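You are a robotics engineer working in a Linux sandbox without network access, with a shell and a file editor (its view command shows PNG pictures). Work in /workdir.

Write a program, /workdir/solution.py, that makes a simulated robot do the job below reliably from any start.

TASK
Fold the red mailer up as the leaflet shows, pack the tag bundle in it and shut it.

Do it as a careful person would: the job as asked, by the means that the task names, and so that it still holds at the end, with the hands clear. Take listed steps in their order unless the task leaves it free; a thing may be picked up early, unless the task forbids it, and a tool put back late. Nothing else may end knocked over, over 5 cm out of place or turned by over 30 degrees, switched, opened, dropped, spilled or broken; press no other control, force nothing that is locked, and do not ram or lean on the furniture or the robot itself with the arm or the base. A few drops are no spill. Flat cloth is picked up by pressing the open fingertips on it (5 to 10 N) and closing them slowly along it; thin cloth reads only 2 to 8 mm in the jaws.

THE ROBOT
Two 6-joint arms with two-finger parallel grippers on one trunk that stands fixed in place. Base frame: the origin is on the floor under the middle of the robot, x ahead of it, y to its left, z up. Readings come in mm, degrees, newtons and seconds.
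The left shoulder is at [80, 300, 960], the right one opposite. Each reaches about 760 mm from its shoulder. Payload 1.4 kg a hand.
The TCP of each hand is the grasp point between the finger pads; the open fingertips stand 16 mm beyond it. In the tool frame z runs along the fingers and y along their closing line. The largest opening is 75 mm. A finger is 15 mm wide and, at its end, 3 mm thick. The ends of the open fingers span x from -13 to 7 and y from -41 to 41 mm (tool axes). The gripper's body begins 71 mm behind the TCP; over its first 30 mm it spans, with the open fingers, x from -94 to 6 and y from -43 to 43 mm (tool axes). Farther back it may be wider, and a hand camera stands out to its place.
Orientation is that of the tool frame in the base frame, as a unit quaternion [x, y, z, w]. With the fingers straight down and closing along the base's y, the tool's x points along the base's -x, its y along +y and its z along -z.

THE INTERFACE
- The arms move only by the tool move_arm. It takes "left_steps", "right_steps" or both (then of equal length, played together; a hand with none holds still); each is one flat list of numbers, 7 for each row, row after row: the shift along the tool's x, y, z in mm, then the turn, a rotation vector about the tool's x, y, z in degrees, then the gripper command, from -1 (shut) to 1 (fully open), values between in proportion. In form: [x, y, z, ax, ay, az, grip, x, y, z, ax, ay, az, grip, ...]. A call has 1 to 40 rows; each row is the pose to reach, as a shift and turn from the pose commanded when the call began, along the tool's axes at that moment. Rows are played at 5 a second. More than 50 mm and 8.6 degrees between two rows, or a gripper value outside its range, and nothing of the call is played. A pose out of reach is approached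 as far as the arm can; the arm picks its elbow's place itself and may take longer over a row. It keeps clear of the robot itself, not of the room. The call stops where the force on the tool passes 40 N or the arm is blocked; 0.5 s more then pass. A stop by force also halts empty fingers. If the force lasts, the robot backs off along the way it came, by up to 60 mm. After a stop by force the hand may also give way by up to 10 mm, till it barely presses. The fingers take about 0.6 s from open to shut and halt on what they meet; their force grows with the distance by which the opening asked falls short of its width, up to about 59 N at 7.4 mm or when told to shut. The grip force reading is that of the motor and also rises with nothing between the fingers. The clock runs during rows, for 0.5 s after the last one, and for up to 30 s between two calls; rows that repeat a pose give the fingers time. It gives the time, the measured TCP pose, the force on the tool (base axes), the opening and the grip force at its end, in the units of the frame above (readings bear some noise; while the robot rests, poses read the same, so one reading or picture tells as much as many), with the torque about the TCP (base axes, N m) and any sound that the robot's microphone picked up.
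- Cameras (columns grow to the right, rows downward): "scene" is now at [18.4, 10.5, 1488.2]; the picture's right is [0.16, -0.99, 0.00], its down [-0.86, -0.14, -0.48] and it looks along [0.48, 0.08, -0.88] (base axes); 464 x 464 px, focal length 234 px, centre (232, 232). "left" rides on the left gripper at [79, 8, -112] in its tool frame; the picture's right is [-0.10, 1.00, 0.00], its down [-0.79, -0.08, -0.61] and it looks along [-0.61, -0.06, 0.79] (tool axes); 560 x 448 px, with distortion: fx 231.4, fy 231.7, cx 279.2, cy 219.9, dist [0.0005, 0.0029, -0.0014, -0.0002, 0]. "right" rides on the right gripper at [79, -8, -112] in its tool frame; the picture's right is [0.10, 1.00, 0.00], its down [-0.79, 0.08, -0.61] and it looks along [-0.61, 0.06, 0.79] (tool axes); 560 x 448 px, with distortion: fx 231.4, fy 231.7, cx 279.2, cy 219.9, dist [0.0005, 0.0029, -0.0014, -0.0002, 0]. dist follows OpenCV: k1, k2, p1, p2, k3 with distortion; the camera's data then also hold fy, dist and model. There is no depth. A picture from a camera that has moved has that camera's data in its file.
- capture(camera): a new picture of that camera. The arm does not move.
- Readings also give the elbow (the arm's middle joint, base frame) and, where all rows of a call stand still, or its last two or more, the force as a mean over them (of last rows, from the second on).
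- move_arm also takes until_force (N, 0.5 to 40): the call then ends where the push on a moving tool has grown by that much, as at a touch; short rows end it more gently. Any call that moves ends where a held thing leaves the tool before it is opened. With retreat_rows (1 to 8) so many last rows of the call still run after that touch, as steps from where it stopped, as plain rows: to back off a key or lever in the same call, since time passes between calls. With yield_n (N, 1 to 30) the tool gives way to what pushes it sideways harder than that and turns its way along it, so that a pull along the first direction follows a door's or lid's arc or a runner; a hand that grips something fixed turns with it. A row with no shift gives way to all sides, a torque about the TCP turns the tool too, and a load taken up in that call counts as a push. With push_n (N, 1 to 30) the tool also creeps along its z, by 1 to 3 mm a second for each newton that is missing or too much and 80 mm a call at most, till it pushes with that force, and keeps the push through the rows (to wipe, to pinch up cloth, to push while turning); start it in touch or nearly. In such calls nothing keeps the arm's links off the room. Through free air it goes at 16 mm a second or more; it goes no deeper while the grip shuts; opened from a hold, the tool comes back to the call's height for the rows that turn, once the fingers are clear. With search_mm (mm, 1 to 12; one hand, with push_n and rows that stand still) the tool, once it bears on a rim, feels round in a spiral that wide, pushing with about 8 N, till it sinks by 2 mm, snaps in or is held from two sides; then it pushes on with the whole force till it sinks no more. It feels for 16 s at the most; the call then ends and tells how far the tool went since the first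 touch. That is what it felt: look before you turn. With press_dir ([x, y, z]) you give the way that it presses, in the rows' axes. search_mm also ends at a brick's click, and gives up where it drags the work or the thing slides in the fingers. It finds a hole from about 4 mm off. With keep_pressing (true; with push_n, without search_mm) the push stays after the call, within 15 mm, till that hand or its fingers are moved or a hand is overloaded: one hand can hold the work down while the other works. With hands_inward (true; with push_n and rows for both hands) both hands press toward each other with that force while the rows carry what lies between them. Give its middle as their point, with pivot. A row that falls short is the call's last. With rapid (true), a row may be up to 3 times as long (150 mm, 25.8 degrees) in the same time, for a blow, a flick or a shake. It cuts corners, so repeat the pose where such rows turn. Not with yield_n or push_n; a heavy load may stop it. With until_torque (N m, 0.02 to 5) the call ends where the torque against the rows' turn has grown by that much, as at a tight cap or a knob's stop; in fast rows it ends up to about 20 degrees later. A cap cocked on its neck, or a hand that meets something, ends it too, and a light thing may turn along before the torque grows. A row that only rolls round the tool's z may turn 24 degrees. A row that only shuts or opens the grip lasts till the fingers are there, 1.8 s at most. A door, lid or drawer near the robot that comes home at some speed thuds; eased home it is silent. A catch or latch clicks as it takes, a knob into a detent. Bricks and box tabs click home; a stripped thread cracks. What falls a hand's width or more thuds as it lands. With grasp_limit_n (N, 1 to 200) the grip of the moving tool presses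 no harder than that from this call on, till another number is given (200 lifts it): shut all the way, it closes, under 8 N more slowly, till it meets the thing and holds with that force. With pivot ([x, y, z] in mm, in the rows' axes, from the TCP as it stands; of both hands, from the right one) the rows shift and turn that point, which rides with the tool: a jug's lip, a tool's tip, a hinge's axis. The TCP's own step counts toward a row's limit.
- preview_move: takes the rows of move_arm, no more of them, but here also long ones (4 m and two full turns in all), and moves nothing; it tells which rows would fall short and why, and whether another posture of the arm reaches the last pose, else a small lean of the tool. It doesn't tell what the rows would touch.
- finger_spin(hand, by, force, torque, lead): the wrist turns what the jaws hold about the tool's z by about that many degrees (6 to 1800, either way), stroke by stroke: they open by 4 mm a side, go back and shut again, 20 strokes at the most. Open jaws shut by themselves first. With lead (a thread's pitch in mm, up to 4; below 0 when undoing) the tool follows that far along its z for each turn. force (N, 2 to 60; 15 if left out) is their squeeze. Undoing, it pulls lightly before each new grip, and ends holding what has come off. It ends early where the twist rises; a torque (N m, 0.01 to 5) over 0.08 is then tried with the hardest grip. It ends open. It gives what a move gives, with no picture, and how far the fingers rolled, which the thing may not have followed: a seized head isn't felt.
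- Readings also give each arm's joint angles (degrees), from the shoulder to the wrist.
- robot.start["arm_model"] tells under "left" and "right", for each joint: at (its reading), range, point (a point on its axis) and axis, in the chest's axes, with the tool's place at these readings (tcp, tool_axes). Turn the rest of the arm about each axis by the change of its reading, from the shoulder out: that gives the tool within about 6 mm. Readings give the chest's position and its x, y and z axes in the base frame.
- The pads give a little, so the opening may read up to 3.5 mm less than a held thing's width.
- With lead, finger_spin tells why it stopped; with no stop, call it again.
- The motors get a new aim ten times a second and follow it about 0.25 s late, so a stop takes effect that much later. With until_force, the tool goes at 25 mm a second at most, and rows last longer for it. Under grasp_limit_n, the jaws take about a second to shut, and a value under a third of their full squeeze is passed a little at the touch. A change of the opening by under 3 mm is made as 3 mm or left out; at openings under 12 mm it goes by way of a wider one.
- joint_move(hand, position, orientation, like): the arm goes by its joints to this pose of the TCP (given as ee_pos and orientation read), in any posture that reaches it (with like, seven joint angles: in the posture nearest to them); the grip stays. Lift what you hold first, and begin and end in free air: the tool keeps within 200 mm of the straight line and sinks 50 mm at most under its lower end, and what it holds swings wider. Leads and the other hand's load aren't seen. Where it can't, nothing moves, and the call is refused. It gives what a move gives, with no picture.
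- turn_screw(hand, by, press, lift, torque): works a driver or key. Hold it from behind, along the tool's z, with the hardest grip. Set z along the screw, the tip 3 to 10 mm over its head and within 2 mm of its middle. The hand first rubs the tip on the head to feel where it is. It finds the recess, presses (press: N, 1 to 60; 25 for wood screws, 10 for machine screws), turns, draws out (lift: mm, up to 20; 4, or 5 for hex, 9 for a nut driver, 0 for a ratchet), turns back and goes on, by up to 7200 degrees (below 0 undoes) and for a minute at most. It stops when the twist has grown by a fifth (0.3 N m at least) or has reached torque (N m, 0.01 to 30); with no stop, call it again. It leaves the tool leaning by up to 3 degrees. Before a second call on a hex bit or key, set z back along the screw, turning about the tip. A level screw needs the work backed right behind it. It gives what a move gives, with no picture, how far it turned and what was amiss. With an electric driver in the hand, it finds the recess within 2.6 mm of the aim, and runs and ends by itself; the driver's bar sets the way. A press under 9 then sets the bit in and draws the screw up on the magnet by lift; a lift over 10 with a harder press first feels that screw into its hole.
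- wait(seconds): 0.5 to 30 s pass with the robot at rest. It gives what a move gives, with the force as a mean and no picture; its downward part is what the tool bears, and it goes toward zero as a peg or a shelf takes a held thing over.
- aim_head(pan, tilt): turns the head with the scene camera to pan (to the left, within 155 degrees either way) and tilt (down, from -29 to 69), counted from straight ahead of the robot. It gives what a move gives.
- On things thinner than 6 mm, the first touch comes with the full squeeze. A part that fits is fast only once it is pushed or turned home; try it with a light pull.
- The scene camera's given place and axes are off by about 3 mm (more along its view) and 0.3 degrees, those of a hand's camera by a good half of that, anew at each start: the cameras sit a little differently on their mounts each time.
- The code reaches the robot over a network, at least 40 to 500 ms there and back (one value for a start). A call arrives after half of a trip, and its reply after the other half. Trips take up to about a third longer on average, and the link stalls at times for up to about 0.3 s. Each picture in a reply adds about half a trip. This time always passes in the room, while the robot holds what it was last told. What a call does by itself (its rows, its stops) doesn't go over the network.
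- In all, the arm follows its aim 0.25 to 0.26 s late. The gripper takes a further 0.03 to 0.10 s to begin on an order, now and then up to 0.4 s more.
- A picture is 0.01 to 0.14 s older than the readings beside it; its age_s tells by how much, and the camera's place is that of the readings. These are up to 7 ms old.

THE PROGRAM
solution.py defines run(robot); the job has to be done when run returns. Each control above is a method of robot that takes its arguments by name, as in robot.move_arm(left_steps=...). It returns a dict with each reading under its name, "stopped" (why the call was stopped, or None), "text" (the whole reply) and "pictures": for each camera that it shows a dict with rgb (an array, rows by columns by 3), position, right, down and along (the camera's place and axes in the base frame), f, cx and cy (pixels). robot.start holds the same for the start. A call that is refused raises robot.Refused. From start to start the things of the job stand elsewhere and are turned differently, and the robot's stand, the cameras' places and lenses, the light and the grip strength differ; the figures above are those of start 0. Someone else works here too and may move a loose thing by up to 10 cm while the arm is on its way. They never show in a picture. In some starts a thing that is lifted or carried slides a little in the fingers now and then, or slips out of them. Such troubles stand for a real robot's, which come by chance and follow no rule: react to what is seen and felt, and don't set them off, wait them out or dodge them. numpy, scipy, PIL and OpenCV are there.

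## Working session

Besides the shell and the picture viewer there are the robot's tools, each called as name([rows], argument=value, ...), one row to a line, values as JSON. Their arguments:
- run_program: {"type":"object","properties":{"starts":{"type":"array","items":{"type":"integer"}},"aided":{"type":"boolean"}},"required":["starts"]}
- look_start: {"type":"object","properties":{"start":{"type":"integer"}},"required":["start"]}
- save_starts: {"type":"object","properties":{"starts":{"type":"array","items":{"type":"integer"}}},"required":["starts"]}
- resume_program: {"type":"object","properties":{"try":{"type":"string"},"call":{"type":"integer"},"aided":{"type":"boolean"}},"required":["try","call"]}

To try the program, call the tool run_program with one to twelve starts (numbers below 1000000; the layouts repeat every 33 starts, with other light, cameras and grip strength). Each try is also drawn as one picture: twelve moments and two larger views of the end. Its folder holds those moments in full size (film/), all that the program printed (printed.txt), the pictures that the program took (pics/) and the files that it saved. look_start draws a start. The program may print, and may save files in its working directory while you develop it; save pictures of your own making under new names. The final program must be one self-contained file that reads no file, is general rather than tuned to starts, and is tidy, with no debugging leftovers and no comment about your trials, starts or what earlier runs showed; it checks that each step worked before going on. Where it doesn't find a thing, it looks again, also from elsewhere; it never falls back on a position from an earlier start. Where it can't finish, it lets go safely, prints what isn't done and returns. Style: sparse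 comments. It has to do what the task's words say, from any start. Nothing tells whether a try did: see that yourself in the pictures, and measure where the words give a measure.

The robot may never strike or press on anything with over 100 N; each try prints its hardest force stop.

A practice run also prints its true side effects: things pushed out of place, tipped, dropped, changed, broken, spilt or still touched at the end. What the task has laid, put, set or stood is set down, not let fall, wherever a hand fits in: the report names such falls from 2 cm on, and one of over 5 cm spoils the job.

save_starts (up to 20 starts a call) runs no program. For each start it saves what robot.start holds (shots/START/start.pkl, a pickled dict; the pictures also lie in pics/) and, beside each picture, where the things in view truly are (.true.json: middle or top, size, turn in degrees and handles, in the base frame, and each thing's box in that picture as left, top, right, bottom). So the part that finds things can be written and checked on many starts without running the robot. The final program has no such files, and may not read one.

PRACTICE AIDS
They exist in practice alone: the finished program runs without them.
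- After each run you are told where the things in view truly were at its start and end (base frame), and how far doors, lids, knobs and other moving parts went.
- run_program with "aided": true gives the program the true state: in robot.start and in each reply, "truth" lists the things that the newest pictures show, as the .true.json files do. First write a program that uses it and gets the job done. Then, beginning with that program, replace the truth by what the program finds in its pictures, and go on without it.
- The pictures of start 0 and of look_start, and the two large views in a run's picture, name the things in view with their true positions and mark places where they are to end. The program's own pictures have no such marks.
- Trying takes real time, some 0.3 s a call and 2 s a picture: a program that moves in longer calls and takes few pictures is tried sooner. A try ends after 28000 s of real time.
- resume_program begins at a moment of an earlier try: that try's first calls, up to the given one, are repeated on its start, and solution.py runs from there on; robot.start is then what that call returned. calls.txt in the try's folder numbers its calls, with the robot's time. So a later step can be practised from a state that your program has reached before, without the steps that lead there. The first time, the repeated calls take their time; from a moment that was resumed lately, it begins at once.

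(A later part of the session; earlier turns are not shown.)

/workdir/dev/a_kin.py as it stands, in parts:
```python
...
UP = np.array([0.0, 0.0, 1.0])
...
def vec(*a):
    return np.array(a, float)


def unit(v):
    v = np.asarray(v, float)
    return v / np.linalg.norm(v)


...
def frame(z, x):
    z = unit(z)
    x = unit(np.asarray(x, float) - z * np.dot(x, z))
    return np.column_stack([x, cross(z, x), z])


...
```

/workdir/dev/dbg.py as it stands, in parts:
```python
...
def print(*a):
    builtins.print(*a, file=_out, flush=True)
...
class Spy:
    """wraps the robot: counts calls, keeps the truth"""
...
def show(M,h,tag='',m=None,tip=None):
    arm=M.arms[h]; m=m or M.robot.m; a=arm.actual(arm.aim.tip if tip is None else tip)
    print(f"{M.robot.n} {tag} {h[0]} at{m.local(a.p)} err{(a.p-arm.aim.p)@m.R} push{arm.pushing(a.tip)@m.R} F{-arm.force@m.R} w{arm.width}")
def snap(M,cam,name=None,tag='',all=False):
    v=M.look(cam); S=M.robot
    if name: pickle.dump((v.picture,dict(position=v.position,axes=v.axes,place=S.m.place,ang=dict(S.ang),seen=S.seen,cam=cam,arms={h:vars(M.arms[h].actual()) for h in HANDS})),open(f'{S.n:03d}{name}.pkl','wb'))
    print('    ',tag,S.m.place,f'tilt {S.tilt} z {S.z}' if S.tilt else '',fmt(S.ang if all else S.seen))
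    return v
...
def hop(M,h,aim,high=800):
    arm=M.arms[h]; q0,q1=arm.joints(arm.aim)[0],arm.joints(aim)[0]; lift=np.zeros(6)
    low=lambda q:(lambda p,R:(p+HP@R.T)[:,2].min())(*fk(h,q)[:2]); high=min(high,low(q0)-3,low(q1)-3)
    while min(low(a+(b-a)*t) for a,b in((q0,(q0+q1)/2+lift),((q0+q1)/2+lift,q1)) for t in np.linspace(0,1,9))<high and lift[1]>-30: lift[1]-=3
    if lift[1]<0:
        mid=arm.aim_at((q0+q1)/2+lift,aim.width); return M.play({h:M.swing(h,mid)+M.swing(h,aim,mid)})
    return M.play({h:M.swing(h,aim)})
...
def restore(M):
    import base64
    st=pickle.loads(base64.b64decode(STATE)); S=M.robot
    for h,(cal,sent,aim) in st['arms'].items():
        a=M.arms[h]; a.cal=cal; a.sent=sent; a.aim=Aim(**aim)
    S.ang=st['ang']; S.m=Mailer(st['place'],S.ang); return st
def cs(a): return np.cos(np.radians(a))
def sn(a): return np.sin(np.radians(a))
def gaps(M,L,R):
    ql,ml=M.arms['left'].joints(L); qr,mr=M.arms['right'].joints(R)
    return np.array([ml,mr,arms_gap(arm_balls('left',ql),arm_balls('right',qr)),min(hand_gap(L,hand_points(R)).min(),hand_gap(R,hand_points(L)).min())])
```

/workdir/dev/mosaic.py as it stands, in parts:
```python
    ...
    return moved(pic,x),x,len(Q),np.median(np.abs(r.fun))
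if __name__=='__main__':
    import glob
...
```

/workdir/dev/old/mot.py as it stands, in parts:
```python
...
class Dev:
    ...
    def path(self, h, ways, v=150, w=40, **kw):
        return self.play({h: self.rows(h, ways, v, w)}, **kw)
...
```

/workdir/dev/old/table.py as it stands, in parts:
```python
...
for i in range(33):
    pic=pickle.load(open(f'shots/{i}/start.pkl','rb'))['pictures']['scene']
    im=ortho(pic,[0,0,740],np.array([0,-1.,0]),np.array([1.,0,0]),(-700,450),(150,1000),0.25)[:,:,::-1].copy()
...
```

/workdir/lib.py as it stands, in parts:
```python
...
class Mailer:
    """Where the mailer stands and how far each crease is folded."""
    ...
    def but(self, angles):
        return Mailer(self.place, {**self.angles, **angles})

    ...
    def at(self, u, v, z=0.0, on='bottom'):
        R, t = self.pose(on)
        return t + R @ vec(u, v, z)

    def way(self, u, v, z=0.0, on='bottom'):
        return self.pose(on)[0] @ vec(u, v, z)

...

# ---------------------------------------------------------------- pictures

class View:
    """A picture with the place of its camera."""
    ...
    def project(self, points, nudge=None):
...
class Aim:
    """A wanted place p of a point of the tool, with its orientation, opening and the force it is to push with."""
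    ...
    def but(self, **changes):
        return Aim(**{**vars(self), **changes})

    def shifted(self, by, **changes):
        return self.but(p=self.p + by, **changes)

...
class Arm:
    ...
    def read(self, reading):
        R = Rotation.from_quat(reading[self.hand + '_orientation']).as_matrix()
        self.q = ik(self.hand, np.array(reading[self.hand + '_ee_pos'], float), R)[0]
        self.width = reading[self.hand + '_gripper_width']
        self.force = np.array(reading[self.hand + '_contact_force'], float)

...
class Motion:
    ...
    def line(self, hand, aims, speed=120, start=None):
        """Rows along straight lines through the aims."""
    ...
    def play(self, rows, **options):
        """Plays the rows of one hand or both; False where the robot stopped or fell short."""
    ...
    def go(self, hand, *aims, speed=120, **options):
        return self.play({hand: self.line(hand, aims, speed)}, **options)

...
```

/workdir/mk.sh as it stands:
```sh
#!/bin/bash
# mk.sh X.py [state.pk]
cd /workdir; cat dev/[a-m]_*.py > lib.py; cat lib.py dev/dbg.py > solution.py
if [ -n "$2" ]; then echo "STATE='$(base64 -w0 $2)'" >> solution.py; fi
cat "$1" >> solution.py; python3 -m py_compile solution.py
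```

```bash
cd /workdir && cat > dev/e5.py <<'E'
def run(robot):
    S=Spy(robot); M=Motion(S); restore(M); m=S.m
    H=Aim(m.at(-50,-10,1.6),frame(m.way(0.9,0,-1),m.way(0,-1)),0); H.tip=vec(0,2.7*np.sign(H.R[2,1])*-1,16)
    hop(M,'left',H.shifted(UP*40)); M.go('left',H.shifted(UP*3),H.but(push=-UP*4),H.but(push=-UP*28),speed=40); show(M,'left','hold')
    u=30
    for face,lean,F in (('outer',0,8),('inner',10,4),('inner',10,8),('inner',25,4),('inner',25,8),('inner',45,6),('x',-5,8)):
        m=S.m; w=0
        if face=='x': RR=frame(m.way(-0.2,sn(lean),-cs(lean)),m.way(0,1)); tip=vec(7,0,16); RR=frame(m.way(0,sn(lean),-cs(lean)),m.way(0,-1)); tip=vec(-5,0,16)
        else:
            RR=frame(m.way(0,sn(lean),-cs(lean)),m.way(1,0)); s=np.sign(RR[:,1]@m.way(0,1)); tip=vec(1,s*2.7,16)
            if face=='inner': w=60; tip=vec(1,-s*30,16)
        h0=max(0,2.7*sn(lean))
        def arc(r,a,f=0,dz=0):
            d=m.way(0,-cs(a),sn(a)); return Aim(m.at(u,-46,0.8+dz)+r*d,RR,w,-f*d,tip)
        A=Aim(m.at(u,-98,h0),RR,w,tip=tip); print(face,lean,F,gaps(M,H,A))
        hop(M,'right',A.shifted(UP*40)); M.go('right',A.shifted(UP*3),speed=60)
        M.go('right',A.but(push=-UP*2),speed=30)
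        A=Aim(m.at(u,-92.7,h0),RR,w,m.way(0,2,-2),tip); M.go('right',A,speed=20)
        M.go('right',A.but(push=m.way(0,F,-1.5)),speed=20); show(M,'right','edge')
        M.play({'right':[arc(46.7,a,F,h0-0.8) for a in (0,1.5,3,4.5)]}); show(M,'right','4.5'); snap(M,'right','a')
        M.play({'right':[arc(46.7,a,F,h0-0.8) for a in (7,10)]}); show(M,'right','10'); snap(M,'right','a')
        M.go('right',arc(58,10),arc(58,40))
        if S.ang.get('front',0)>2: M.go('right',arc(38,30),arc(38,0,0,1).but(push=-UP*3),arc(38,40))
E
./mk.sh dev/e5.py runs/011_start11/state28.pk
```

```text
(no output)
```

resume_program(try="011_start11", call=28, aided=true)

```text
start 11: the program ran to its end; ended at 149 s after 72 calls; force stops 0; side effects: tag mailer is still touched; picture: runs/016_start11/film.png
truly, at the start (base frame, mm): red mailer middle [410.0, -9.0, 741.0], turned -77.0 degrees; tag bundle middle [531.0, -178.0, 751.0], turned 91.0 degrees; red mailer inside top [414.0, -8.0, 742.0], turned -77.0 degrees; red mailer left front ear middle [323.0, 72.0, 741.0], turned to -0.0 degrees (shut 90.0, open 0.0); red mailer left wall top middle [382.0, 118.0, 741.0], turned to -0.0 degrees (shut 90.0, open 0.0); red mailer left outer wall middle [388.0, 93.0, 741.0], turned to -0.0 degrees (shut 90.0, open 0.0); red mailer left inner wall middle [376.0, 143.0, 741.0], turned to 0.0 degrees (shut 90.0, open 0.0); red mailer front wall middle [343.0, -24.0, 741.0], turned to 0.0 degrees (shut 90.0, open 0.0); red mailer left back ear middle [455.0, 101.0, 741.0], turned to 0.0 degrees (shut 90.0, open 0.0); red mailer back wall middle [478.0, 6.0, 741.0], turned to -0.0 degrees (shut 90.0, open 0.0); red mailer left lid wing middle [527.0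, 109.0, 741.0], turned to 0.0 degrees (shut 90.0, open 0.0); red mailer right front ear middle [365.0, -119.0, 741.0], turned to -0.0 degrees (shut 90.0, open 0.0); red mailer lid middle [545.0, 21.0, 741.0], turned to -0.0 degrees (shut 90.0, open 0.0); red mailer right outer wall middle [433.0, -111.0, 741.0], turned to -0.0 degrees (shut 90.0, open 0.0); red mailer right back ear middle [498.0, -90.0, 741.0], turned to 0.0 degrees (shut 90.0, open 0.0); red mailer right wall top middle [439.0, -136.0, 741.0], turned to -0.0 degrees (shut 90.0, open 0.0)
truly, at the end (base frame, mm): red mailer middle [416.0, -6.0, 741.0], turned -74.0 degrees; tag bundle middle [532.0, -178.0, 751.0], turned 91.0 degrees; red mailer inside top [420.0, -5.0, 742.0], turned -74.0 degrees; red mailer left outer wall middle [388.0, 95.0, 741.0], turned to 0.0 degrees (shut 90.0, open 0.0); red mailer front wall middle [350.0, -25.0, 741.0], turned to 0.5 degrees (shut 90.0, open 0.0); red mailer left front ear middle [324.0, 70.0, 741.0], turned to 0.1 degrees (shut 90.0, open 0.0); red mailer left wall top middle [380.0, 119.0, 741.0], turned to -0.0 degrees (shut 90.0, open 0.0); red mailer right front ear middle [378.0, -119.0, 741.0], turned to 0.0 degrees (shut 90.0, open 0.0); red mailer left inner wall middle [374.0, 144.0, 741.0], turned to -0.0 degrees (shut 90.0, open 0.0); red mailer back wall middle [483.0, 13.0, 741.0], turned to 0.0 degrees (shut 90.0, open 0.0); red mailer right outer wall middle [445.0, -106.0, 741.0], turned to 0.2 degrees (shut 90.0, open 0.0); red mailer right wall top middle [452.0, -131.0, 741.0], turned to 0.0 degrees (shut 90.0, open 0.0); red mailer left lid wing middle [526.0, 118.0, 741.0], turned to 0.0 degrees (shut 90.0, open 0.0); red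 mailer lid middle [549.0, 32.0, 741.0], turned to -0.0 degrees (shut 90.0, open 0.0); red mailer right inner wall middle [459.0, -155.0, 741.0], turned to -0.0 degrees (shut 90.0, open 0.0); red mailer right back ear middle [508.0, -81.0, 741.0], turned to 0.0 degrees (shut 90.0, open 0.0)
truly, parts that move: red mailer left front ear turns from 90 (shut) to 0 (open) degrees: -0 at the start, -0 to 0.1 on the way, 0.1 at the end; red mailer left wall top turns from 90 (shut) to 0 (open) degrees: -0 at the start, -0 to -0 on the way, -0 at the end; red mailer left outer wall turns from 90 (shut) to 0 (open) degrees: -0 at the start, -0 to -0 on the way, 0 at the end; red mailer left inner wall turns from 90 (shut) to 0 (open) degrees: 0 at the start, 0 to 0 on the way, -0 at the end; red mailer front wall turns from 90 (shut) to 0 (open) degrees: 0 at the start, 0 to 6.8 on the way, 0.5 at the end; red mailer left back ear turns from 90 (shut) to 0 (open) degrees: 0 at the start, 0 to 0 on the way, 0 at the end; red mailer back wall turns from 90 (shut) to 0 (open) degrees: -0 at the start, -0 to -0 on the way, 0 at the end; red mailer left lid wing turns from 90 (shut) to 0 (open) degrees: 0 at the start, 0 to 0 on the way, 0 at the end
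```

```bash
cd /workdir && ./o | cut -c1-220
```

```text
runs/016_start11
2 hold l at[-49.7 -15.6   2.8] err[ 0.2 -5.1  1.2] push[ -0.8   1.  -29.5] F[  1.1  -0.6 -25.4] w0.0
outer 0 8 [53.8 52.8 55.  33.3]
7 edge r at[ 30.  -95.    0.1] err[ 0.1 -2.4  0.1] push[ 0.4  8.8 -2. ] F[ 2.3  3.8 -0.4] w0.0
8 4.5 r at[ 29.8 -94.8   1.3] err[ 0.1 -1.6 -2.4] push[-0.5  8.   4. ] F[-0.5  6.6  2.3] w0.0
      [410.7  -8.9 -77.2]  front=1
10 10 r at[ 19.9 -64.2   9.1] err[-9.6 28.8  1. ] push[0.  0.5 3.6] F[-1.1  2.2  0.5] w0.0
      [411.   -8.7 -77.1]  
inner 10 4 [53.8 61.9 59.3 16.2]
17 edge r at[ 28.8 -93.6   0.7] err[-1.2 -0.9  0.2] push[ 0.5  4.6 -2.3] F[-3.2  6.6 -0.8] w60.5
18 4.5 r at[ 28.3 -93.2   1.5] err[-1.7 -0.6 -2.6] push[-0.3  3.6  4.8] F[0.6 2.8 2.8] w60.5
      [411.   -8.7 -77.1]  front=2
20 10 r at[ 28.4 -93.    5.3] err[-1.6 -1.  -3.2] push[-0.4  3.3  5.3] F[-1.3  2.3  3.6] w60.5
      [411.   -8.7 -77.1]  front=7
inner 10 8 [53.8 61.9 59.3 16.2]
27 edge r at[ 27.6 -95.1   1. ] err[-0.5  2.3  0.5] push[ 0.4  7.9 -1.7] F[-0.   5.  -0.5] w60.5
28 4.5 r at[ 20.4 -69.1   6.1] err[-7.6 28.1  2. ] push[-0.4  0.5  4.9] F[0.4 1.1 1.8] w60.1
      [414.3  -6.7 -75.2]  
30 10 r at[ 18.6 -64.2  11.1] err[-9.5 32.4  2.5] push[ 0.  -1.1  4.5] F[ 1.7 -3.3  1.9] w60.1
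      [414.3  -6.7 -75.2]  
inner 25 4 [53.8 52.  79.4 28.7]
37 edge r at[ 29.7 -92.9   1.2] err[-0.3 -0.2  0. ] push[ 0.1  4.7 -1.5] F[-0.2  3.8  2. ] w60.5
38 4.5 r at[ 24.5 -81.8   6.6] err[-5.5 10.7  1.8] push[-0.1 -0.9  5.3] F[ 1.  -0.8  2.4] w60.1
      [414.3  -6.7 -75.2]  
40 10 r at[ 23.4 -80.1  11.8] err[-6.6 11.9  2.6] push[ 0.4 -1.5  3.4] F[-0.  -0.1  3.3] w60.1
      [414.3  -6.7 -75.2]  
inner 25 8 [53.8 52.  79.5 28.7]
47 edge r at[ 20.  -67.1  11. ] err[-10.   25.6   9.8] push[ 0.1  1.  -0.1] F[-0.8  1.6 -0.4] w60.1
48 4.5 r at[ 19.5 -63.3  15.2] err[-10.5  29.3  10.4] push[-0.6 -1.9  3.9] F[ 0.1 -0.   2.5] w60.1
      [414.3  -6.8 -75.2]  
50 10 r at[ 20.8 -64.3  19.7] err[-9.1 27.7 10.4] push[-0.4 -0.8  1.5] F[-1.7  3.  -0.6] w60.1
      [414.3  -6.9 -75.2]  
inner 45 6 [53.8 35.7 86.6 36.1]
57 edge r at[ 24.3 -84.    8.2] err[-5.7  8.7  6.3] push[ 0.8  2.4 -1.2] F[ 0.5 -0.2  2. ] w60.1
58 4.5 r at[ 22.7 -80.2  13.5] err[-7.3 12.4  7.9] push[ 0.1 -2.7  2.7] F[ 1.5 -0.8  2.2] w60.1
      [414.3  -6.9 -75.2]  
60 10 r at[ 23.3 -80.5  17.1] err[-6.7 11.5  7.1] push[-0.  -3.1  2.4] F[ 2.  -1.3  2.3] w60.1
      [414.3  -6.9 -75.2]  
x -5 8 [53.8 43.1 49.8 40.4]
67 edge r at[ 30.9 -98.1   1.3] err[ 2.  -3.   1.3] push[-0.3  8.7 -2.8] F[-0.2  8.8 -1.4] w0.0
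68 4.5 r at[ 30.7 -97.8   2.7] err[ 1.8 -2.8 -1. ] push[-0.   9.   1.8] F[1.4 3.6 2.3] w0.0
      [416.   -5.8 -74.2]  front=2
70 10 r at[ 31.2 -97.    5.1] err[ 2.3 -2.6 -3. ] push[0.1 9.5 4.3] F[-0.3  6.5  2.8] w0.0
      [416.   -5.8 -74.1]  front=5
```

```bash
cd /workdir && cat > dev/e5.py <<'E'
def run(robot):
    S=Spy(robot); M=Motion(S); restore(M); m=S.m
    H=Aim(m.at(-60,30,1.6),frame(m.way(0.9,0,-1),m.way(0,-1)),0); H.tip=vec(0,2.7*np.sign(H.R[2,1])*-1,16)
    hop(M,'left',H.shifted(UP*40)); M.go('left',H.shifted(UP*3),H.but(push=-UP*4),H.but(push=-UP*22),speed=40); show(M,'left','hold')
    u=40
    def arc(r,a,f=0,dz=0):
        d=m.way(0,-cs(a),sn(a)); return Aim(m.at(u,-46,0.8+dz)+r*d,RR,w,-f*d,tip)
    for lean,F in ((10,4),(5,3.5),(5,5),(0,4)):
        m=S.m
        RR=frame(m.way(0,sn(lean),-cs(lean)),m.way(1,0)); s=np.sign(RR[:,1]@m.way(0,1)); w=60; tip=vec(1,-s*30,16)
        h0=max(0,2.7*sn(lean))
        A=Aim(m.at(u,-98,h0),RR,w,tip=tip); print(lean,F,gaps(M,H,A))
        hop(M,'right',A.shifted(UP*40)); M.go('right',A.shifted(UP*3),speed=60)
        M.go('right',A.but(push=-UP*2),speed=30)
        A=Aim(m.at(u,-92.7,h0),RR,w,m.way(0,2,-2),tip); M.go('right',A,speed=20)
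        M.go('right',A.but(push=m.way(0,F,-1.5)),speed=20); show(M,'right','edge')
        M.play({'right':[arc(46.7,a,F,h0-0.8) for a in range(0,41,4)]}); show(M,'right','40'); snap(M,'right','a')
        M.go('right',arc(58,40),arc(58,20)); snap(M,'right',None,'rest')
        if S.ang.get('front',0)>8: break
    else: return
    m=S.m; RR=frame(m.way(0,0.15,-1),m.way(1,0)); w=0; tip=vec(1,s*2.7,16); u=60
    M.go('right',arc(60,30),arc(58,1))
    for amax in (60,90,110,130,150,165,175):
        M.play({'right':M.line('right',[arc(38,1)],60)+[arc(38,a) for a in range(8,amax+1,8)]+[arc(38,amax)]}); show(M,'right',amax); snap(M,'right','b')
        M.play({'right':[arc(38,a) for a in range(amax,3,-8)]}); snap(M,'right',None,'rest')
    robot.wait(seconds=30); snap(M,'right',None,'rest 30')
    show(M,'left','hold')
E
./mk.sh dev/e5.py runs/011_start11/state28.pk
```

```text
(no output)
```

resume_program(try="011_start11", call=28, aided=true)

```text
start 11: the program ran to its end; ended at 112 s after 38 calls; force stops 0; side effects: tag mailer is still touched; picture: runs/017_start11/film.png
truly, at the start (base frame, mm): red mailer middle [410.0, -9.0, 741.0], turned -77.0 degrees; tag bundle middle [531.0, -178.0, 751.0], turned 91.0 degrees; red mailer inside top [414.0, -8.0, 742.0], turned -77.0 degrees; red mailer left front ear middle [323.0, 72.0, 741.0], turned to -0.0 degrees (shut 90.0, open 0.0); red mailer left wall top middle [382.0, 118.0, 741.0], turned to -0.0 degrees (shut 90.0, open 0.0); red mailer left outer wall middle [388.0, 93.0, 741.0], turned to -0.0 degrees (shut 90.0, open 0.0); red mailer left inner wall middle [376.0, 143.0, 741.0], turned to 0.0 degrees (shut 90.0, open 0.0); red mailer front wall middle [343.0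, -24.0, 741.0], turned to 0.0 degrees (shut 90.0, open 0.0); red mailer left back ear middle [455.0, 101.0, 741.0], turned to 0.0 degrees (shut 90.0, open 0.0); red mailer back wall middle [478.0, 6.0, 741.0], turned to -0.0 degrees (shut 90.0, open 0.0); red mailer left lid wing middle [527.0, 109.0, 741.0], turned to 0.0 degrees (shut 90.0, open 0.0); red mailer right front ear middle [365.0, -119.0, 741.0], turned to -0.0 degrees (shut 90.0, open 0.0); red mailer lid middle [545.0, 21.0, 741.0], turned to -0.0 degrees (shut 90.0, open 0.0); red mailer right outer wall middle [433.0, -111.0, 741.0], turned to -0.0 degrees (shut 90.0, open 0.0); red mailer right back ear middle [498.0, -90.0, 741.0], turned to 0.0 degrees (shut 90.0, open 0.0); red mailer right wall top middle [439.0, -136.0, 741.0], turned to -0.0 degrees (shut 90.0, open 0.0)
truly, at the end (base frame, mm): red mailer middle [414.0, -9.0, 741.0], turned -75.0 degrees; red mailer inside top [418.0, -8.0, 742.0], turned -75.0 degrees; red mailer left outer wall middle [387.0, 92.0, 741.0], turned to 0.0 degrees (shut 90.0, open 0.0); red mailer left back ear middle [454.0, 103.0, 741.0], turned to 0.0 degrees (shut 90.0, open 0.0); red mailer front wall middle [347.0, -27.0, 741.0], turned to 0.5 degrees (shut 90.0, open 0.0); red mailer right front ear middle [374.0, -121.0, 741.0], turned to 0.0 degrees (shut 90.0, open 0.0); red mailer back wall middle [481.0, 9.0, 741.0], turned to 0.0 degrees (shut 90.0, open 0.0); red mailer left inner wall middle [374.0, 141.0, 741.0], turned to -0.0 degrees (shut 90.0, open 0.0); red mailer left front ear middle [323.0, 68.0, 741.0], turned to 0.0 degrees (shut 90.0, open 0.0); red mailer right outer wall middle [441.0, -110.0, 741.0], turned to 0.1 degrees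 (shut 90.0, open 0.0); red mailer left lid wing middle [526.0, 113.0, 741.0], turned to 0.0 degrees (shut 90.0, open 0.0); red mailer right wall top middle [448.0, -135.0, 741.0], turned to -0.0 degrees (shut 90.0, open 0.0); red mailer lid middle [547.0, 27.0, 741.0], turned to -0.0 degrees (shut 90.0, open 0.0); red mailer right inner wall middle [455.0, -159.0, 741.0], turned to -0.0 degrees (shut 90.0, open 0.0); red mailer right back ear middle [505.0, -86.0, 741.0], turned to 0.0 degrees (shut 90.0, open 0.0); red mailer tuck flap middle [610.0, 44.0, 741.0], turned to 0.0 degrees (shut 90.0, open 0.0)
truly, parts that move: red mailer left front ear turns from 90 (shut) to 0 (open) degrees: -0 at the start, -0 to -0 on the way, 0 at the end; red mailer left wall top turns from 90 (shut) to 0 (open) degrees: -0 at the start, -0 to -0 on the way, -0 at the end; red mailer left outer wall turns from 90 (shut) to 0 (open) degrees: -0 at the start, -0 to -0 on the way, 0 at the end; red mailer left inner wall turns from 90 (shut) to 0 (open) degrees: 0 at the start, 0 to 0 on the way, -0 at the end; red mailer front wall turns from 90 (shut) to 0 (open) degrees: 0 at the start, 0 to 0.8 on the way, 0.5 at the end; red mailer left back ear turns from 90 (shut) to 0 (open) degrees: 0 at the start, 0 to 0 on the way, 0 at the end; red mailer back wall turns from 90 (shut) to 0 (open) degrees: -0 at the start, -0 to -0 on the way, 0 at the end; red mailer left lid wing turns from 90 (shut) to 0 (open) degrees: 0 at the start, 0 to 0 on the way, 0 at the end
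```

```bash
cd /workdir && ./o | cut -c1-220
```

```text
runs/017_start11
2 hold l at[-57.7  26.4   3.4] err[ 2.4 -3.   1.8] push[ -1.4   1.5 -21.4] F[  0.2  -1.4 -18.4] w0.0
10 4 [52.3 62.4 89.4 48.7]
7 edge r at[ 38.6 -93.7   0.6] err[-0.7 -0.1  0.1] push[ 0.3  4.4 -1.7] F[-3.8  6.9 -0.3] w60.1
8 40 r at[ 35.6 -71.3  28.9] err[-3.5 11.5 -1.6] push[-0.1 -0.5  3.5] F[-0.4  1.9  1.6] w60.1
      [411.   -9.  -76.9]  
     rest [411.   -8.9 -76.8]  
5 3.5 [52.3 56.2 82.2 42. ]
16 edge r at[ 39.3 -93.    0.6] err[-0.6 -0.2  0.3] push[ 0.   4.  -1.9] F[-1.9  6.  -0.3] w60.1
17 40 r at[ 35.2 -71.8  28.1] err[-4.5 10.2 -2.1] push[ 0.1 -0.2  1.6] F[0.5 0.7 1.8] w60.1
      [411.2  -9.  -76.8]  
     rest [411.1  -9.  -76.7]  
5 5 [52.3 56.3 82.3 42. ]
25 edge r at[ 34.9 -93.9   0.3] err[-1.4  2.7  0.1] push[ 0.4  4.9 -1.1] F[ 3.1  0.2 -3.3] w60.1
26 40 r at[ 31.8 -69.1  28.4] err[-4.7 16.7 -1.8] push[-0.1 -0.6  1.4] F[-0.6  1.5  1.8] w60.1
      [414.2  -9.2 -75. ]  
     rest [414.1  -9.2 -75. ]  
0 4 [52.3 49.4 67.  33.5]
34 edge r at[ 39.8 -93.5   1.8] err[-0.2 -0.8  1.8] push[ 0.4  4.1 -4.9] F[ 2.8 -0.7 -4.8] w60.5
35 40 r at[ 34.7 -68.8  27.1] err[-5.3 13.  -2.9] push[ 0.3 -0.1  0.7] F[0.  1.6 1.5] w60.1
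      [414.2  -9.1 -74.9]  
     rest [414.1  -9.1 -74.9]  
```

```bash
cd /workdir && python3 - <<'E'
s=open('dev/e5.py').read()
s=s.replace("for lean,F in ((10,4),(5,3.5),(5,5),(0,4)):","for lean,F in ((10,4),(8,4),(5,4),(12,4)):")
s=s.replace("""        M.play({'right':[arc(46.7,a,F,h0-0.8) for a in range(0,41,4)]}); show(M,'right','40'); snap(M,'right','a')
""","""        for aa in ((0,1.5,3,4.5),(6,7.5,9,10.5),np.arange(12,20,1.5),np.arange(21,30,1.5),np.arange(30,41,1.5)):
            M.play({'right':[arc(46.7,a,F,h0-0.8) for a in aa]}); show(M,'right',aa[-1]); snap(M,'right',None)
            if S.ang['front']<1: break
""").replace("H=Aim(m.at(-60,30,1.6)","H=Aim(m.at(-45,25,1.6)").replace("UP*22","UP*26")
open('dev/e5.py','w').write(s)
E
./mk.sh dev/e5.py runs/011_start11/state28.pk
```

```text
(no output)
```

resume_program(try="011_start11", call=28, aided=true)

```text
start 11: the program ran to its end; ended at 126 s after 58 calls; force stops 0; side effects: tag mailer is still touched; picture: runs/018_start11/film.png
truly, at the start (base frame, mm): red mailer middle [410.0, -9.0, 741.0], turned -77.0 degrees; tag bundle middle [531.0, -178.0, 751.0], turned 91.0 degrees; red mailer inside top [414.0, -8.0, 742.0], turned -77.0 degrees; red mailer left front ear middle [323.0, 72.0, 741.0], turned to -0.0 degrees (shut 90.0, open 0.0); red mailer left wall top middle [382.0, 118.0, 741.0], turned to -0.0 degrees (shut 90.0, open 0.0); red mailer left outer wall middle [388.0, 93.0, 741.0], turned to -0.0 degrees (shut 90.0, open 0.0); red mailer left inner wall middle [376.0, 143.0, 741.0], turned to 0.0 degrees (shut 90.0, open 0.0); red mailer front wall middle [343.0, -24.0, 741.0], turned to 0.0 degrees (shut 90.0, open 0.0); red mailer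 left back ear middle [455.0, 101.0, 741.0], turned to 0.0 degrees (shut 90.0, open 0.0); red mailer back wall middle [478.0, 6.0, 741.0], turned to -0.0 degrees (shut 90.0, open 0.0); red mailer left lid wing middle [527.0, 109.0, 741.0], turned to 0.0 degrees (shut 90.0, open 0.0); red mailer right front ear middle [365.0, -119.0, 741.0], turned to -0.0 degrees (shut 90.0, open 0.0); red mailer lid middle [545.0, 21.0, 741.0], turned to -0.0 degrees (shut 90.0, open 0.0); red mailer right outer wall middle [433.0, -111.0, 741.0], turned to -0.0 degrees (shut 90.0, open 0.0); red mailer right back ear middle [498.0, -90.0, 741.0], turned to 0.0 degrees (shut 90.0, open 0.0); red mailer right wall top middle [439.0, -136.0, 741.0], turned to -0.0 degrees (shut 90.0, open 0.0)
truly, at the end (base frame, mm): red mailer middle [411.0, -9.0, 741.0], turned -77.0 degrees; tag bundle middle [531.0, -178.0, 751.0], turned 91.0 degrees; red mailer inside top [415.0, -8.0, 742.0], turned -77.0 degrees; red mailer left outer wall middle [388.0, 93.0, 741.0], turned to 0.0 degrees (shut 90.0, open 0.0); red mailer front wall middle [343.0, -24.0, 742.0], turned to 2.3 degrees (shut 90.0, open 0.0); red mailer left back ear middle [455.0, 102.0, 741.0], turned to 0.0 degrees (shut 90.0, open 0.0); red mailer right front ear middle [366.0, -119.0, 742.0], turned to -0.0 degrees (shut 90.0, open 0.0); red mailer back wall middle [479.0, 7.0, 741.0], turned to 0.0 degrees (shut 90.0, open 0.0); red mailer left wall top middle [382.0, 118.0, 741.0], turned to -0.0 degrees (shut 90.0, open 0.0); red mailer left front ear middle [323.0, 72.0, 742.0], turned to 0.0 degrees (shut 90.0, open 0.0); red mailer left inner wall middle [376.0, 143.0, 741.0], turned to -0.0 degrees (shut 90.0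, open 0.0); red mailer right outer wall middle [434.0, -111.0, 741.0], turned to 0.0 degrees (shut 90.0, open 0.0); red mailer left lid wing middle [527.0, 109.0, 741.0], turned to 0.0 degrees (shut 90.0, open 0.0); red mailer right wall top middle [440.0, -136.0, 741.0], turned to -0.0 degrees (shut 90.0, open 0.0); red mailer lid middle [545.0, 22.0, 741.0], turned to -0.0 degrees (shut 90.0, open 0.0); red mailer right inner wall middle [445.0, -160.0, 741.0], turned to -0.0 degrees (shut 90.0, open 0.0)
truly, parts that move: red mailer left front ear turns from 90 (shut) to 0 (open) degrees: -0 at the start, -0 to -0 on the way, 0 at the end; red mailer left wall top turns from 90 (shut) to 0 (open) degrees: -0 at the start, -0 to -0 on the way, -0 at the end; red mailer left outer wall turns from 90 (shut) to 0 (open) degrees: -0 at the start, -0 to -0 on the way, 0 at the end; red mailer left inner wall turns from 90 (shut) to 0 (open) degrees: 0 at the start, 0 to 0 on the way, -0 at the end; red mailer front wall turns from 90 (shut) to 0 (open) degrees: 0 at the start, 0 to 16.4 on the way, 2.3 at the end; red mailer left back ear turns from 90 (shut) to 0 (open) degrees: 0 at the start, 0 to 0 on the way, 0 at the end; red mailer back wall turns from 90 (shut) to 0 (open) degrees: -0 at the start, -0 to -0 on the way, 0 at the end; red mailer left lid wing turns from 90 (shut) to 0 (open) degrees: 0 at the start, 0 to 0 on the way, 0 at the end
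```

```bash
cd /workdir && ./o | cut -c1-220
```

```text
runs/018_start11
2 hold l at[-43.4  20.    3.1] err[ 1.8 -4.5  1.5] push[ -1.8   1.6 -25.9] F[ -0.1  -1.5 -20.4] w0.0
10 4 [53.2 62.4 78.8 42. ]
7 edge r at[ 39.4 -93.3   0.3] err[-0.7 -0.7 -0.2] push[ 0.6  4.  -1.8] F[ 2.9 -0.4 -2.3] w60.1
8 4.5 r at[ 39.  -93.1   1.8] err[-1.1 -0.6 -2.4] push[0.1 3.1 4.1] F[0.1 3.5 2.3] w60.1
      [410.3  -9.  -77.4]  front=2
10 10.5 r at[ 34.3 -77.3   9.1] err[-5.7 14.6  0.1] push[-0.1 -0.1  3. ] F[-1.8  2.6 -0.3] w60.1
      [410.2  -8.9 -77.4]  
     rest [410.2  -8.9 -77.4]  
8 4 [53.2 60.2 76.  40.9]
18 edge r at[ 39.4 -93.4   0. ] err[-0.6 -0.7 -0.4] push[ 0.2  4.  -1.2] F[ 1.4 -0.  -3. ] w60.1
19 4.5 r at[ 39.3 -93.2   1.9] err[-0.6 -0.6 -2.1] push[-0.   3.6  3.7] F[1.1 0.9 2.2] w60.5
      [410.3  -9.  -77.4]  front=2
21 10.5 r at[ 35.1 -81.    7.4] err[-4.9 10.9 -1.5] push[0.3 0.3 3.8] F[0.2 0.7 2.1] w60.1
      [410.3  -9.  -77.4]  
     rest [410.3  -9.  -77.4]  
5 4 [53.2 56.2 71.9 36.7]
29 edge r at[ 39.1 -93.    0.3] err[-0.9 -0.3  0. ] push[ 0.1  4.5 -1.4] F[-0.3  2.3 -1.3] w60.1
30 4.5 r at[ 39.1 -92.9   1.1] err[-0.9 -0.3 -2.8] push[-0.5  4.   5.2] F[1.5 1.4 2.9] w60.5
      [410.3  -9.  -77.4]  front=2
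32 10.5 r at[ 39.2 -93.    5.5] err[-0.6 -0.8 -3.3] push[-0.4  3.6  5.3] F[-0.1  3.6  3. ] w60.5
      [410.4  -9.1 -77.3]  front=7
34 19.5 r at[ 39.1 -91.9  11.8] err[-0.7 -1.6 -4. ] push[-0.4  3.3  5.5] F[-0.4  2.7  4.7] w60.1
      [410.5  -9.  -77.3]  front=15
36 28.5 r at[ 34.3 -76.4  19.6] err[-5.4 11.1 -2.9] push[-0.1  0.3  4. ] F[0.3 0.7 1.2] w60.1
      [410.6  -9.  -77.2]  front=2
38 40.5 r at[ 35.2 -69.7  27.4] err[-4.5 12.3 -3.2] push[ 0.1 -0.6  3.6] F[-1.6  1.2  0.8] w60.1
      [410.6  -9.  -77.2]  front=2
     rest [410.6  -9.  -77.2]  front=2
12 4 [53.2 62.5 78.9 40.6]
46 edge r at[ 39.4 -93.6   0.3] err[-0.6 -0.9 -0.2] push[ 0.2  4.3 -1.3] F[ 2.5  0.1 -2.4] w60.1
47 4.5 r at[ 39.7 -93.1   1.4] err[-0.3 -0.6 -2.9] push[-0.5  2.8  5.8] F[0.4 3.8 2.2] w60.5
      [410.6  -9.  -77.2]  front=3
49 10.5 r at[ 39.8 -92.9   6.6] err[-0.1 -0.8 -2.5] push[-0.1  2.9  4.1] F[3.1 0.8 2.9] w60.5
      [410.7  -8.9 -77.2]  front=9
51 19.5 r at[ 39.4 -91.6  12.6] err[-0.6 -1.4 -3.6] push[-0.5  2.8  5.7] F[-0.2  1.8  3.5] w60.1
      [410.7  -8.9 -77.2]  front=16
53 28.5 r at[ 34.1 -75.   22.8] err[-5.9 12.2  0. ] push[0.2 0.2 2.1] F[-1.7  2.5  0.9] w60.1
      [410.7  -8.9 -77.2]  front=2
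55 40.5 r at[ 34.  -71.1  29.7] err[-5.9 10.6 -1.2] push[ 0.1 -0.3  2.7] F[-0.9  1.8  1.3] w60.1
      [410.7  -8.9 -77.2]  front=2
     rest [410.7  -8.9 -77.2]  front=2
```

```bash
cd /workdir
cat dev/vis0.py dev/old/table.py; cat > dev/ortho.py <<'E'
import sys; sys.path.insert(0,'/workdir')
from lib import *
import pickle
def ortho(v,x0=150,x1=950,y0=-400,y1=600,s=0.5,z=740):
    X,Y=np.meshgrid(np.arange(x1,x0,-1/s),np.arange(y1,y0,-1/s),indexing='ij')
    px=np.nan_to_num(v.project(np.stack([X,Y,X*0+z],-1)),nan=-9).astype(np.float32)
    im=cv2.remap(v.picture['rgb'][:,:,::-1].copy(),px[...,0],px[...,1],cv2.INTER_CUBIC); im=cv2.convertScaleAbs(im,alpha=1.4)
    for x in range(200,x1,100): k=int((x1-x)*s); im[k,::6]=(255,255,0); cv2.putText(im,str(x),(0,k),0,0.35,(0,255,255),1)
    for y in range(-300,y1,100): k=int((y1-y)*s); im[::6,k]=(255,255,0); cv2.putText(im,str(y),(k,10),0,0.35,(0,255,255),1)
    return im
if __name__=='__main__':
    ims=[]
    for i in sys.argv[1:]:
        im=ortho(View(pickle.load(open(f'shots/{i}/start.pkl','rb'))['pictures']['scene'])); cv2.putText(im,i,(440,390),0,0.7,(0,255,255),2); ims.append(im)
    while len(ims)%3: ims.append(ims[0]*0)
    cv2.imwrite('v/a.png',np.vstack([np.hstack(ims[i:i+3]) for i in range(0,len(ims),3)]))
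E
python3 dev/ortho.py 11 2 5 19 20 7 22 27 17
```

```text
import numpy as np, cv2, pickle
def project(pic, P):
    P=np.asarray(P,float)-pic['position']
    x,y,z=P@pic['right'],P@pic['down'],P@pic['along']
    z=np.where(z>1,z,np.nan)
    x,y=x/z,y/z
    if 'dist' in pic:
        k1,k2,p1,p2,k3=pic['dist']; r2=x*x+y*y; k=1+r2*(k1+r2*(k2+r2*k3))
        x,y=x*k+2*p1*x*y+p2*(r2+2*x*x), y*k+p1*(r2+2*y*y)+2*p2*x*y
    return np.stack([pic['f']*x+pic['cx'],pic.get('fy',pic['f'])*y+pic['cy']],-1)
def ortho(pic,o,ex,ey,xr,yr,s):
    xs=np.arange(xr[0],xr[1],1/s); ys=np.arange(yr[1],yr[0],-1/s)
    X,Y=np.meshgrid(xs,ys)
    uv=np.nan_to_num(project(pic,np.asarray(o)+X[...,None]*ex+Y[...,None]*ey),nan=-9).astype(np.float32)
    return cv2.remap(pic['rgb'],uv[...,0],uv[...,1],cv2.INTER_CUBIC)
import sys; sys.path.insert(0,'/workdir/dev')
from vis0 import *
ims=[]
for i in range(33):
    pic=pickle.load(open(f'shots/{i}/start.pkl','rb'))['pictures']['scene']
    im=ortho(pic,[0,0,740],np.array([0,-1.,0]),np.array([1.,0,0]),(-700,450),(150,1000),0.25)[:,:,::-1].copy()
    im=cv2.convertScaleAbs(im,alpha=1.3)
    for x in (400,600,800): cv2.line(im,(0,int((1000-x)/4)),(300,int((1000-x)/4)),(255,255,0),1)
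    for y in (-300,0,300): cv2.line(im,(int((700-y)/4),0),(int((700-y)/4),300),(255,255,0),1)
    cv2.putText(im,str(i),(4,16),0,0.6,(0,255,255),2); ims.append(im)
ims+=[ims[0]*0]*3
cv2.imwrite('v/a.png',np.vstack([np.hstack(ims[i:i+6]) for i in range(0,36,6)]))
```

View /workdir/v/a.png

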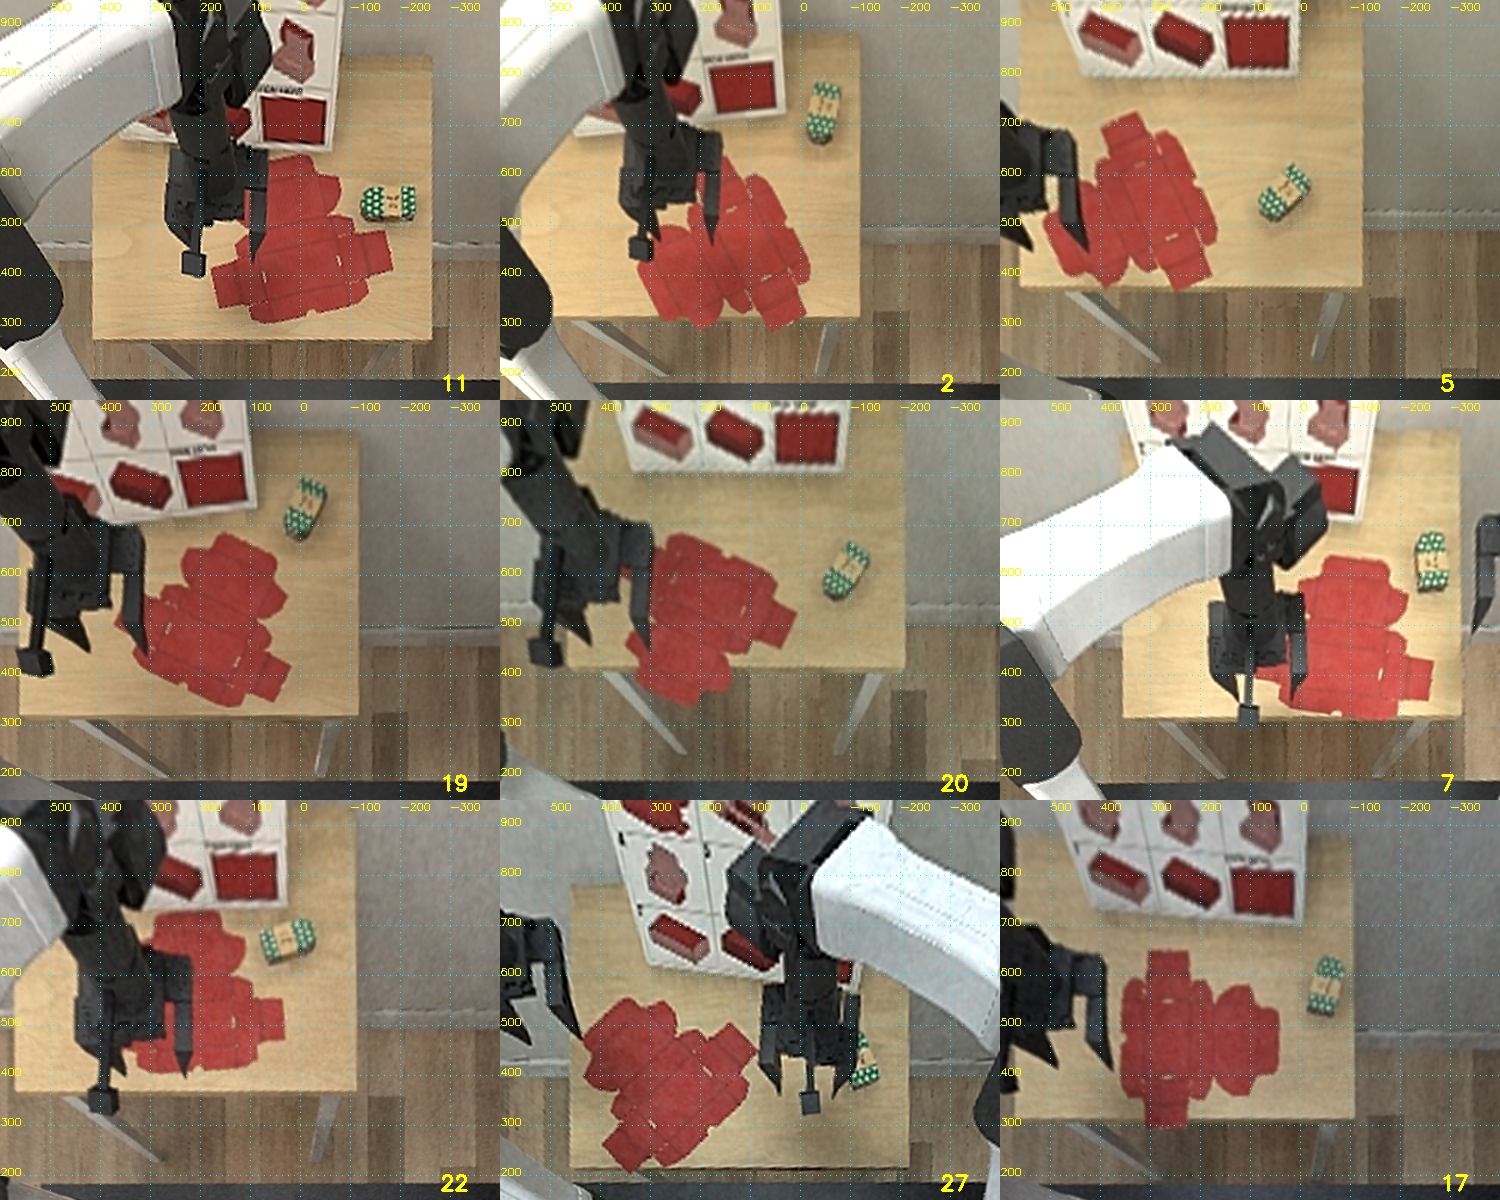

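```bash
cd /workdir && cat > dev/e5.py <<'E'
def run(robot):
    S=Spy(robot); M=Motion(S); restore(M); m=S.m; xe=272
    goal=Mailer([xe+55,0,-90])
    def D(m,push): return Aim(m.at(0,0,1.6),frame(-UP,m.way(0,-1)),75,push)
    hop(M,'left',D(m,0*UP).shifted(UP*40)); M.go('left',D(m,0*UP).shifted(UP*3),D(m,-UP*8),speed=40); show(M,'left','down')
    d=unit(goal.origin-m.origin); f=-UP*8+d*3.6
    M.go('left',D(m,f),D(goal,f),D(goal,-UP*8),speed=40); show(M,'left','dragged',goal); snap(M,'left',None)
    M.go('left',D(goal,0*UP),D(goal,0*UP).shifted(UP*40),speed=40); snap(M,'left','a'); m=S.m
    H=Aim(m.at(-45,25,1.6),frame(m.way(0.9,0,-1),m.way(0,-1)),0); H.tip=vec(0,2.7*np.sign(H.R[2,1])*-1,16)
    hop(M,'left',H.shifted(UP*40)); M.go('left',H.shifted(UP*3),H.but(push=-UP*4),H.but(push=-UP*24),speed=40); show(M,'left','hold')
    u=40; w=0
    RR=frame(m.way(0,0.6,-1),m.way(1,0)); s=np.sign(RR[:,1]@m.way(0,1)); tip=vec(1,s*2.7,16)
    def arc(r,a,f=0,dz=0):
        d=m.way(0,-cs(a),sn(a)); return Aim(m.at(u,-46,0.8+dz)+r*d,RR,w,-f*d,tip)
    print(gaps(M,H,arc(35,-30)),gaps(M,H,arc(35,170)))
    A=Aim(m.at(u,-105,-22),RR,0,tip=tip)
    hop(M,'right',A.shifted(UP*70)); M.go('right',A,arc(38,-25),speed=80)
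    for amax in (30,60,90,110,130,150,165,175):
        M.play({'right':M.line('right',[arc(36,-10)],60)+[arc(36,a) for a in range(-4,amax+1,8)]+[arc(36,amax)]}); show(M,'right',amax); snap(M,'right','b')
        M.play({'right':[arc(36,a) for a in range(amax,-11,-8)]}); snap(M,'right',None,'rest')
    robot.wait(seconds=30); snap(M,'right',None,'rest 30')
    show(M,'left','hold')
E
./mk.sh dev/e5.py runs/011_start11/state28.pk
```

```text
(no output)
```

resume_program(try="011_start11", call=28, aided=true)

```text
start 11: the program crashed; ended at 97 s after 25 calls; force stops 0; side effects: tag mailer is still touched; picture: runs/019_start11/film.png
truly, at the start (base frame, mm): red mailer middle [410.0, -9.0, 741.0], turned -77.0 degrees; tag bundle middle [531.0, -178.0, 751.0], turned 91.0 degrees; red mailer inside top [414.0, -8.0, 742.0], turned -77.0 degrees; red mailer left front ear middle [323.0, 72.0, 741.0], turned to -0.0 degrees (shut 90.0, open 0.0); red mailer left wall top middle [382.0, 118.0, 741.0], turned to -0.0 degrees (shut 90.0, open 0.0); red mailer left outer wall middle [388.0, 93.0, 741.0], turned to -0.0 degrees (shut 90.0, open 0.0); red mailer left inner wall middle [376.0, 143.0, 741.0], turned to 0.0 degrees (shut 90.0, open 0.0); red mailer front wall middle [343.0, -24.0, 741.0], turned to 0.0 degrees (shut 90.0, open 0.0); red mailer left back ear middle [455.0, 101.0, 741.0], turned to 0.0 degrees (shut 90.0, open 0.0); red mailer back wall middle [478.0, 6.0, 741.0], turned to -0.0 degrees (shut 90.0, open 0.0); red mailer left lid wing middle [527.0, 109.0, 741.0], turned to 0.0 degrees (shut 90.0, open 0.0); red mailer right front ear middle [365.0, -119.0, 741.0], turned to -0.0 degrees (shut 90.0,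 open 0.0); red mailer lid middle [545.0, 21.0, 741.0], turned to -0.0 degrees (shut 90.0, open 0.0); red mailer right outer wall middle [433.0, -111.0, 741.0], turned to -0.0 degrees (shut 90.0, open 0.0); red mailer right back ear middle [498.0, -90.0, 741.0], turned to 0.0 degrees (shut 90.0, open 0.0); red mailer right wall top middle [439.0, -136.0, 741.0], turned to -0.0 degrees (shut 90.0, open 0.0)
truly, at the end (base frame, mm): red mailer middle [346.0, -2.0, 741.0], turned -84.0 degrees; tag bundle middle [531.0, -178.0, 751.0], turned 91.0 degrees; red mailer inside top [350.0, -1.0, 742.0], turned -84.0 degrees; red mailer front wall middle [277.0, -9.0, 741.0], turned to 0.1 degrees (shut 90.0, open 0.0); red mailer left outer wall middle [335.0, 102.0, 741.0], turned to 0.0 degrees (shut 90.0, open 0.0); red mailer left back ear middle [403.0, 103.0, 741.0], turned to 0.1 degrees (shut 90.0, open 0.0); red mailer right front ear middle [289.0, -106.0, 741.0], turned to 0.0 degrees (shut 90.0, open 0.0); red mailer back wall middle [415.0, 6.0, 741.0], turned to 0.0 degrees (shut 90.0, open 0.0); red mailer left wall top middle [332.0, 128.0, 741.0], turned to 0.0 degrees (shut 90.0, open 0.0); red mailer left front ear middle [268.0, 89.0, 741.0], turned to 0.0 degrees (shut 90.0, open 0.0); red mailer left inner wall middle [330.0, 153.0, 741.0], turned to -0.0 degrees (shut 90.0, open 0.0); red mailer right outer wall middle [357.0, -106.0, 741.0], turned to 0.0 degrees (shut 90.0, open 0.0); red mailer left lid wing middle [475.0, 102.0, 741.0], turned to 0.0 degrees (shut 90.0, open 0.0); red mailer lid middle [483.0, 13.0, 741.0], turned to -0.0 degrees (shut 90.0, open 0.0); red mailer right wall top middle [360.0, -131.0, 741.0], turned to -0.0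 degrees (shut 90.0, open 0.0); red mailer right inner wall middle [363.0, -156.0, 741.0], turned to -0.0 degrees (shut 90.0, open 0.0)
truly, parts that move: red mailer left front ear turns from 90 (shut) to 0 (open) degrees: -0 at the start, -0 to -0 on the way, 0 at the end; red mailer left wall top turns from 90 (shut) to 0 (open) degrees: -0 at the start, -0 to -0 on the way, 0 at the end; red mailer left outer wall turns from 90 (shut) to 0 (open) degrees: -0 at the start, -0 to -0 on the way, 0 at the end; red mailer left inner wall turns from 90 (shut) to 0 (open) degrees: 0 at the start, 0 to 0 on the way, -0 at the end; red mailer front wall turns from 90 (shut) to 0 (open) degrees: 0 at the start, 0 to 0.1 on the way, 0.1 at the end; red mailer left back ear turns from 90 (shut) to 0 (open) degrees: 0 at the start, 0 to 0.1 on the way, 0.1 at the end; red mailer back wall turns from 90 (shut) to 0 (open) degrees: -0 at the start, -0 to -0 on the way, 0 at the end; red mailer left lid wing turns from 90 (shut) to 0 (open) degrees: 0 at the start, 0 to 0 on the way, 0 at the end
Traceback (most recent call last):
  File "solution.py", line 644, in run
    M.play({'right':[arc(36,a) for a in range(amax,-11,-8)]}); snap(M,'right',None,'rest')
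    ~~~~~~^^^^^^^^^^^^^^^^^^^^^^^^^^^^^^^^^^^^^^^^^^^^^^^^^^^
  File "solution.py", line 422, in play
    reply = self.robot.move_arm(**steps, **options)
  File "solution.py", line 562, in call
    r=getattr(self.robot,name)(**kw); self.n+=1
Refused: row 1 steps farther than a row can; nothing moved
```

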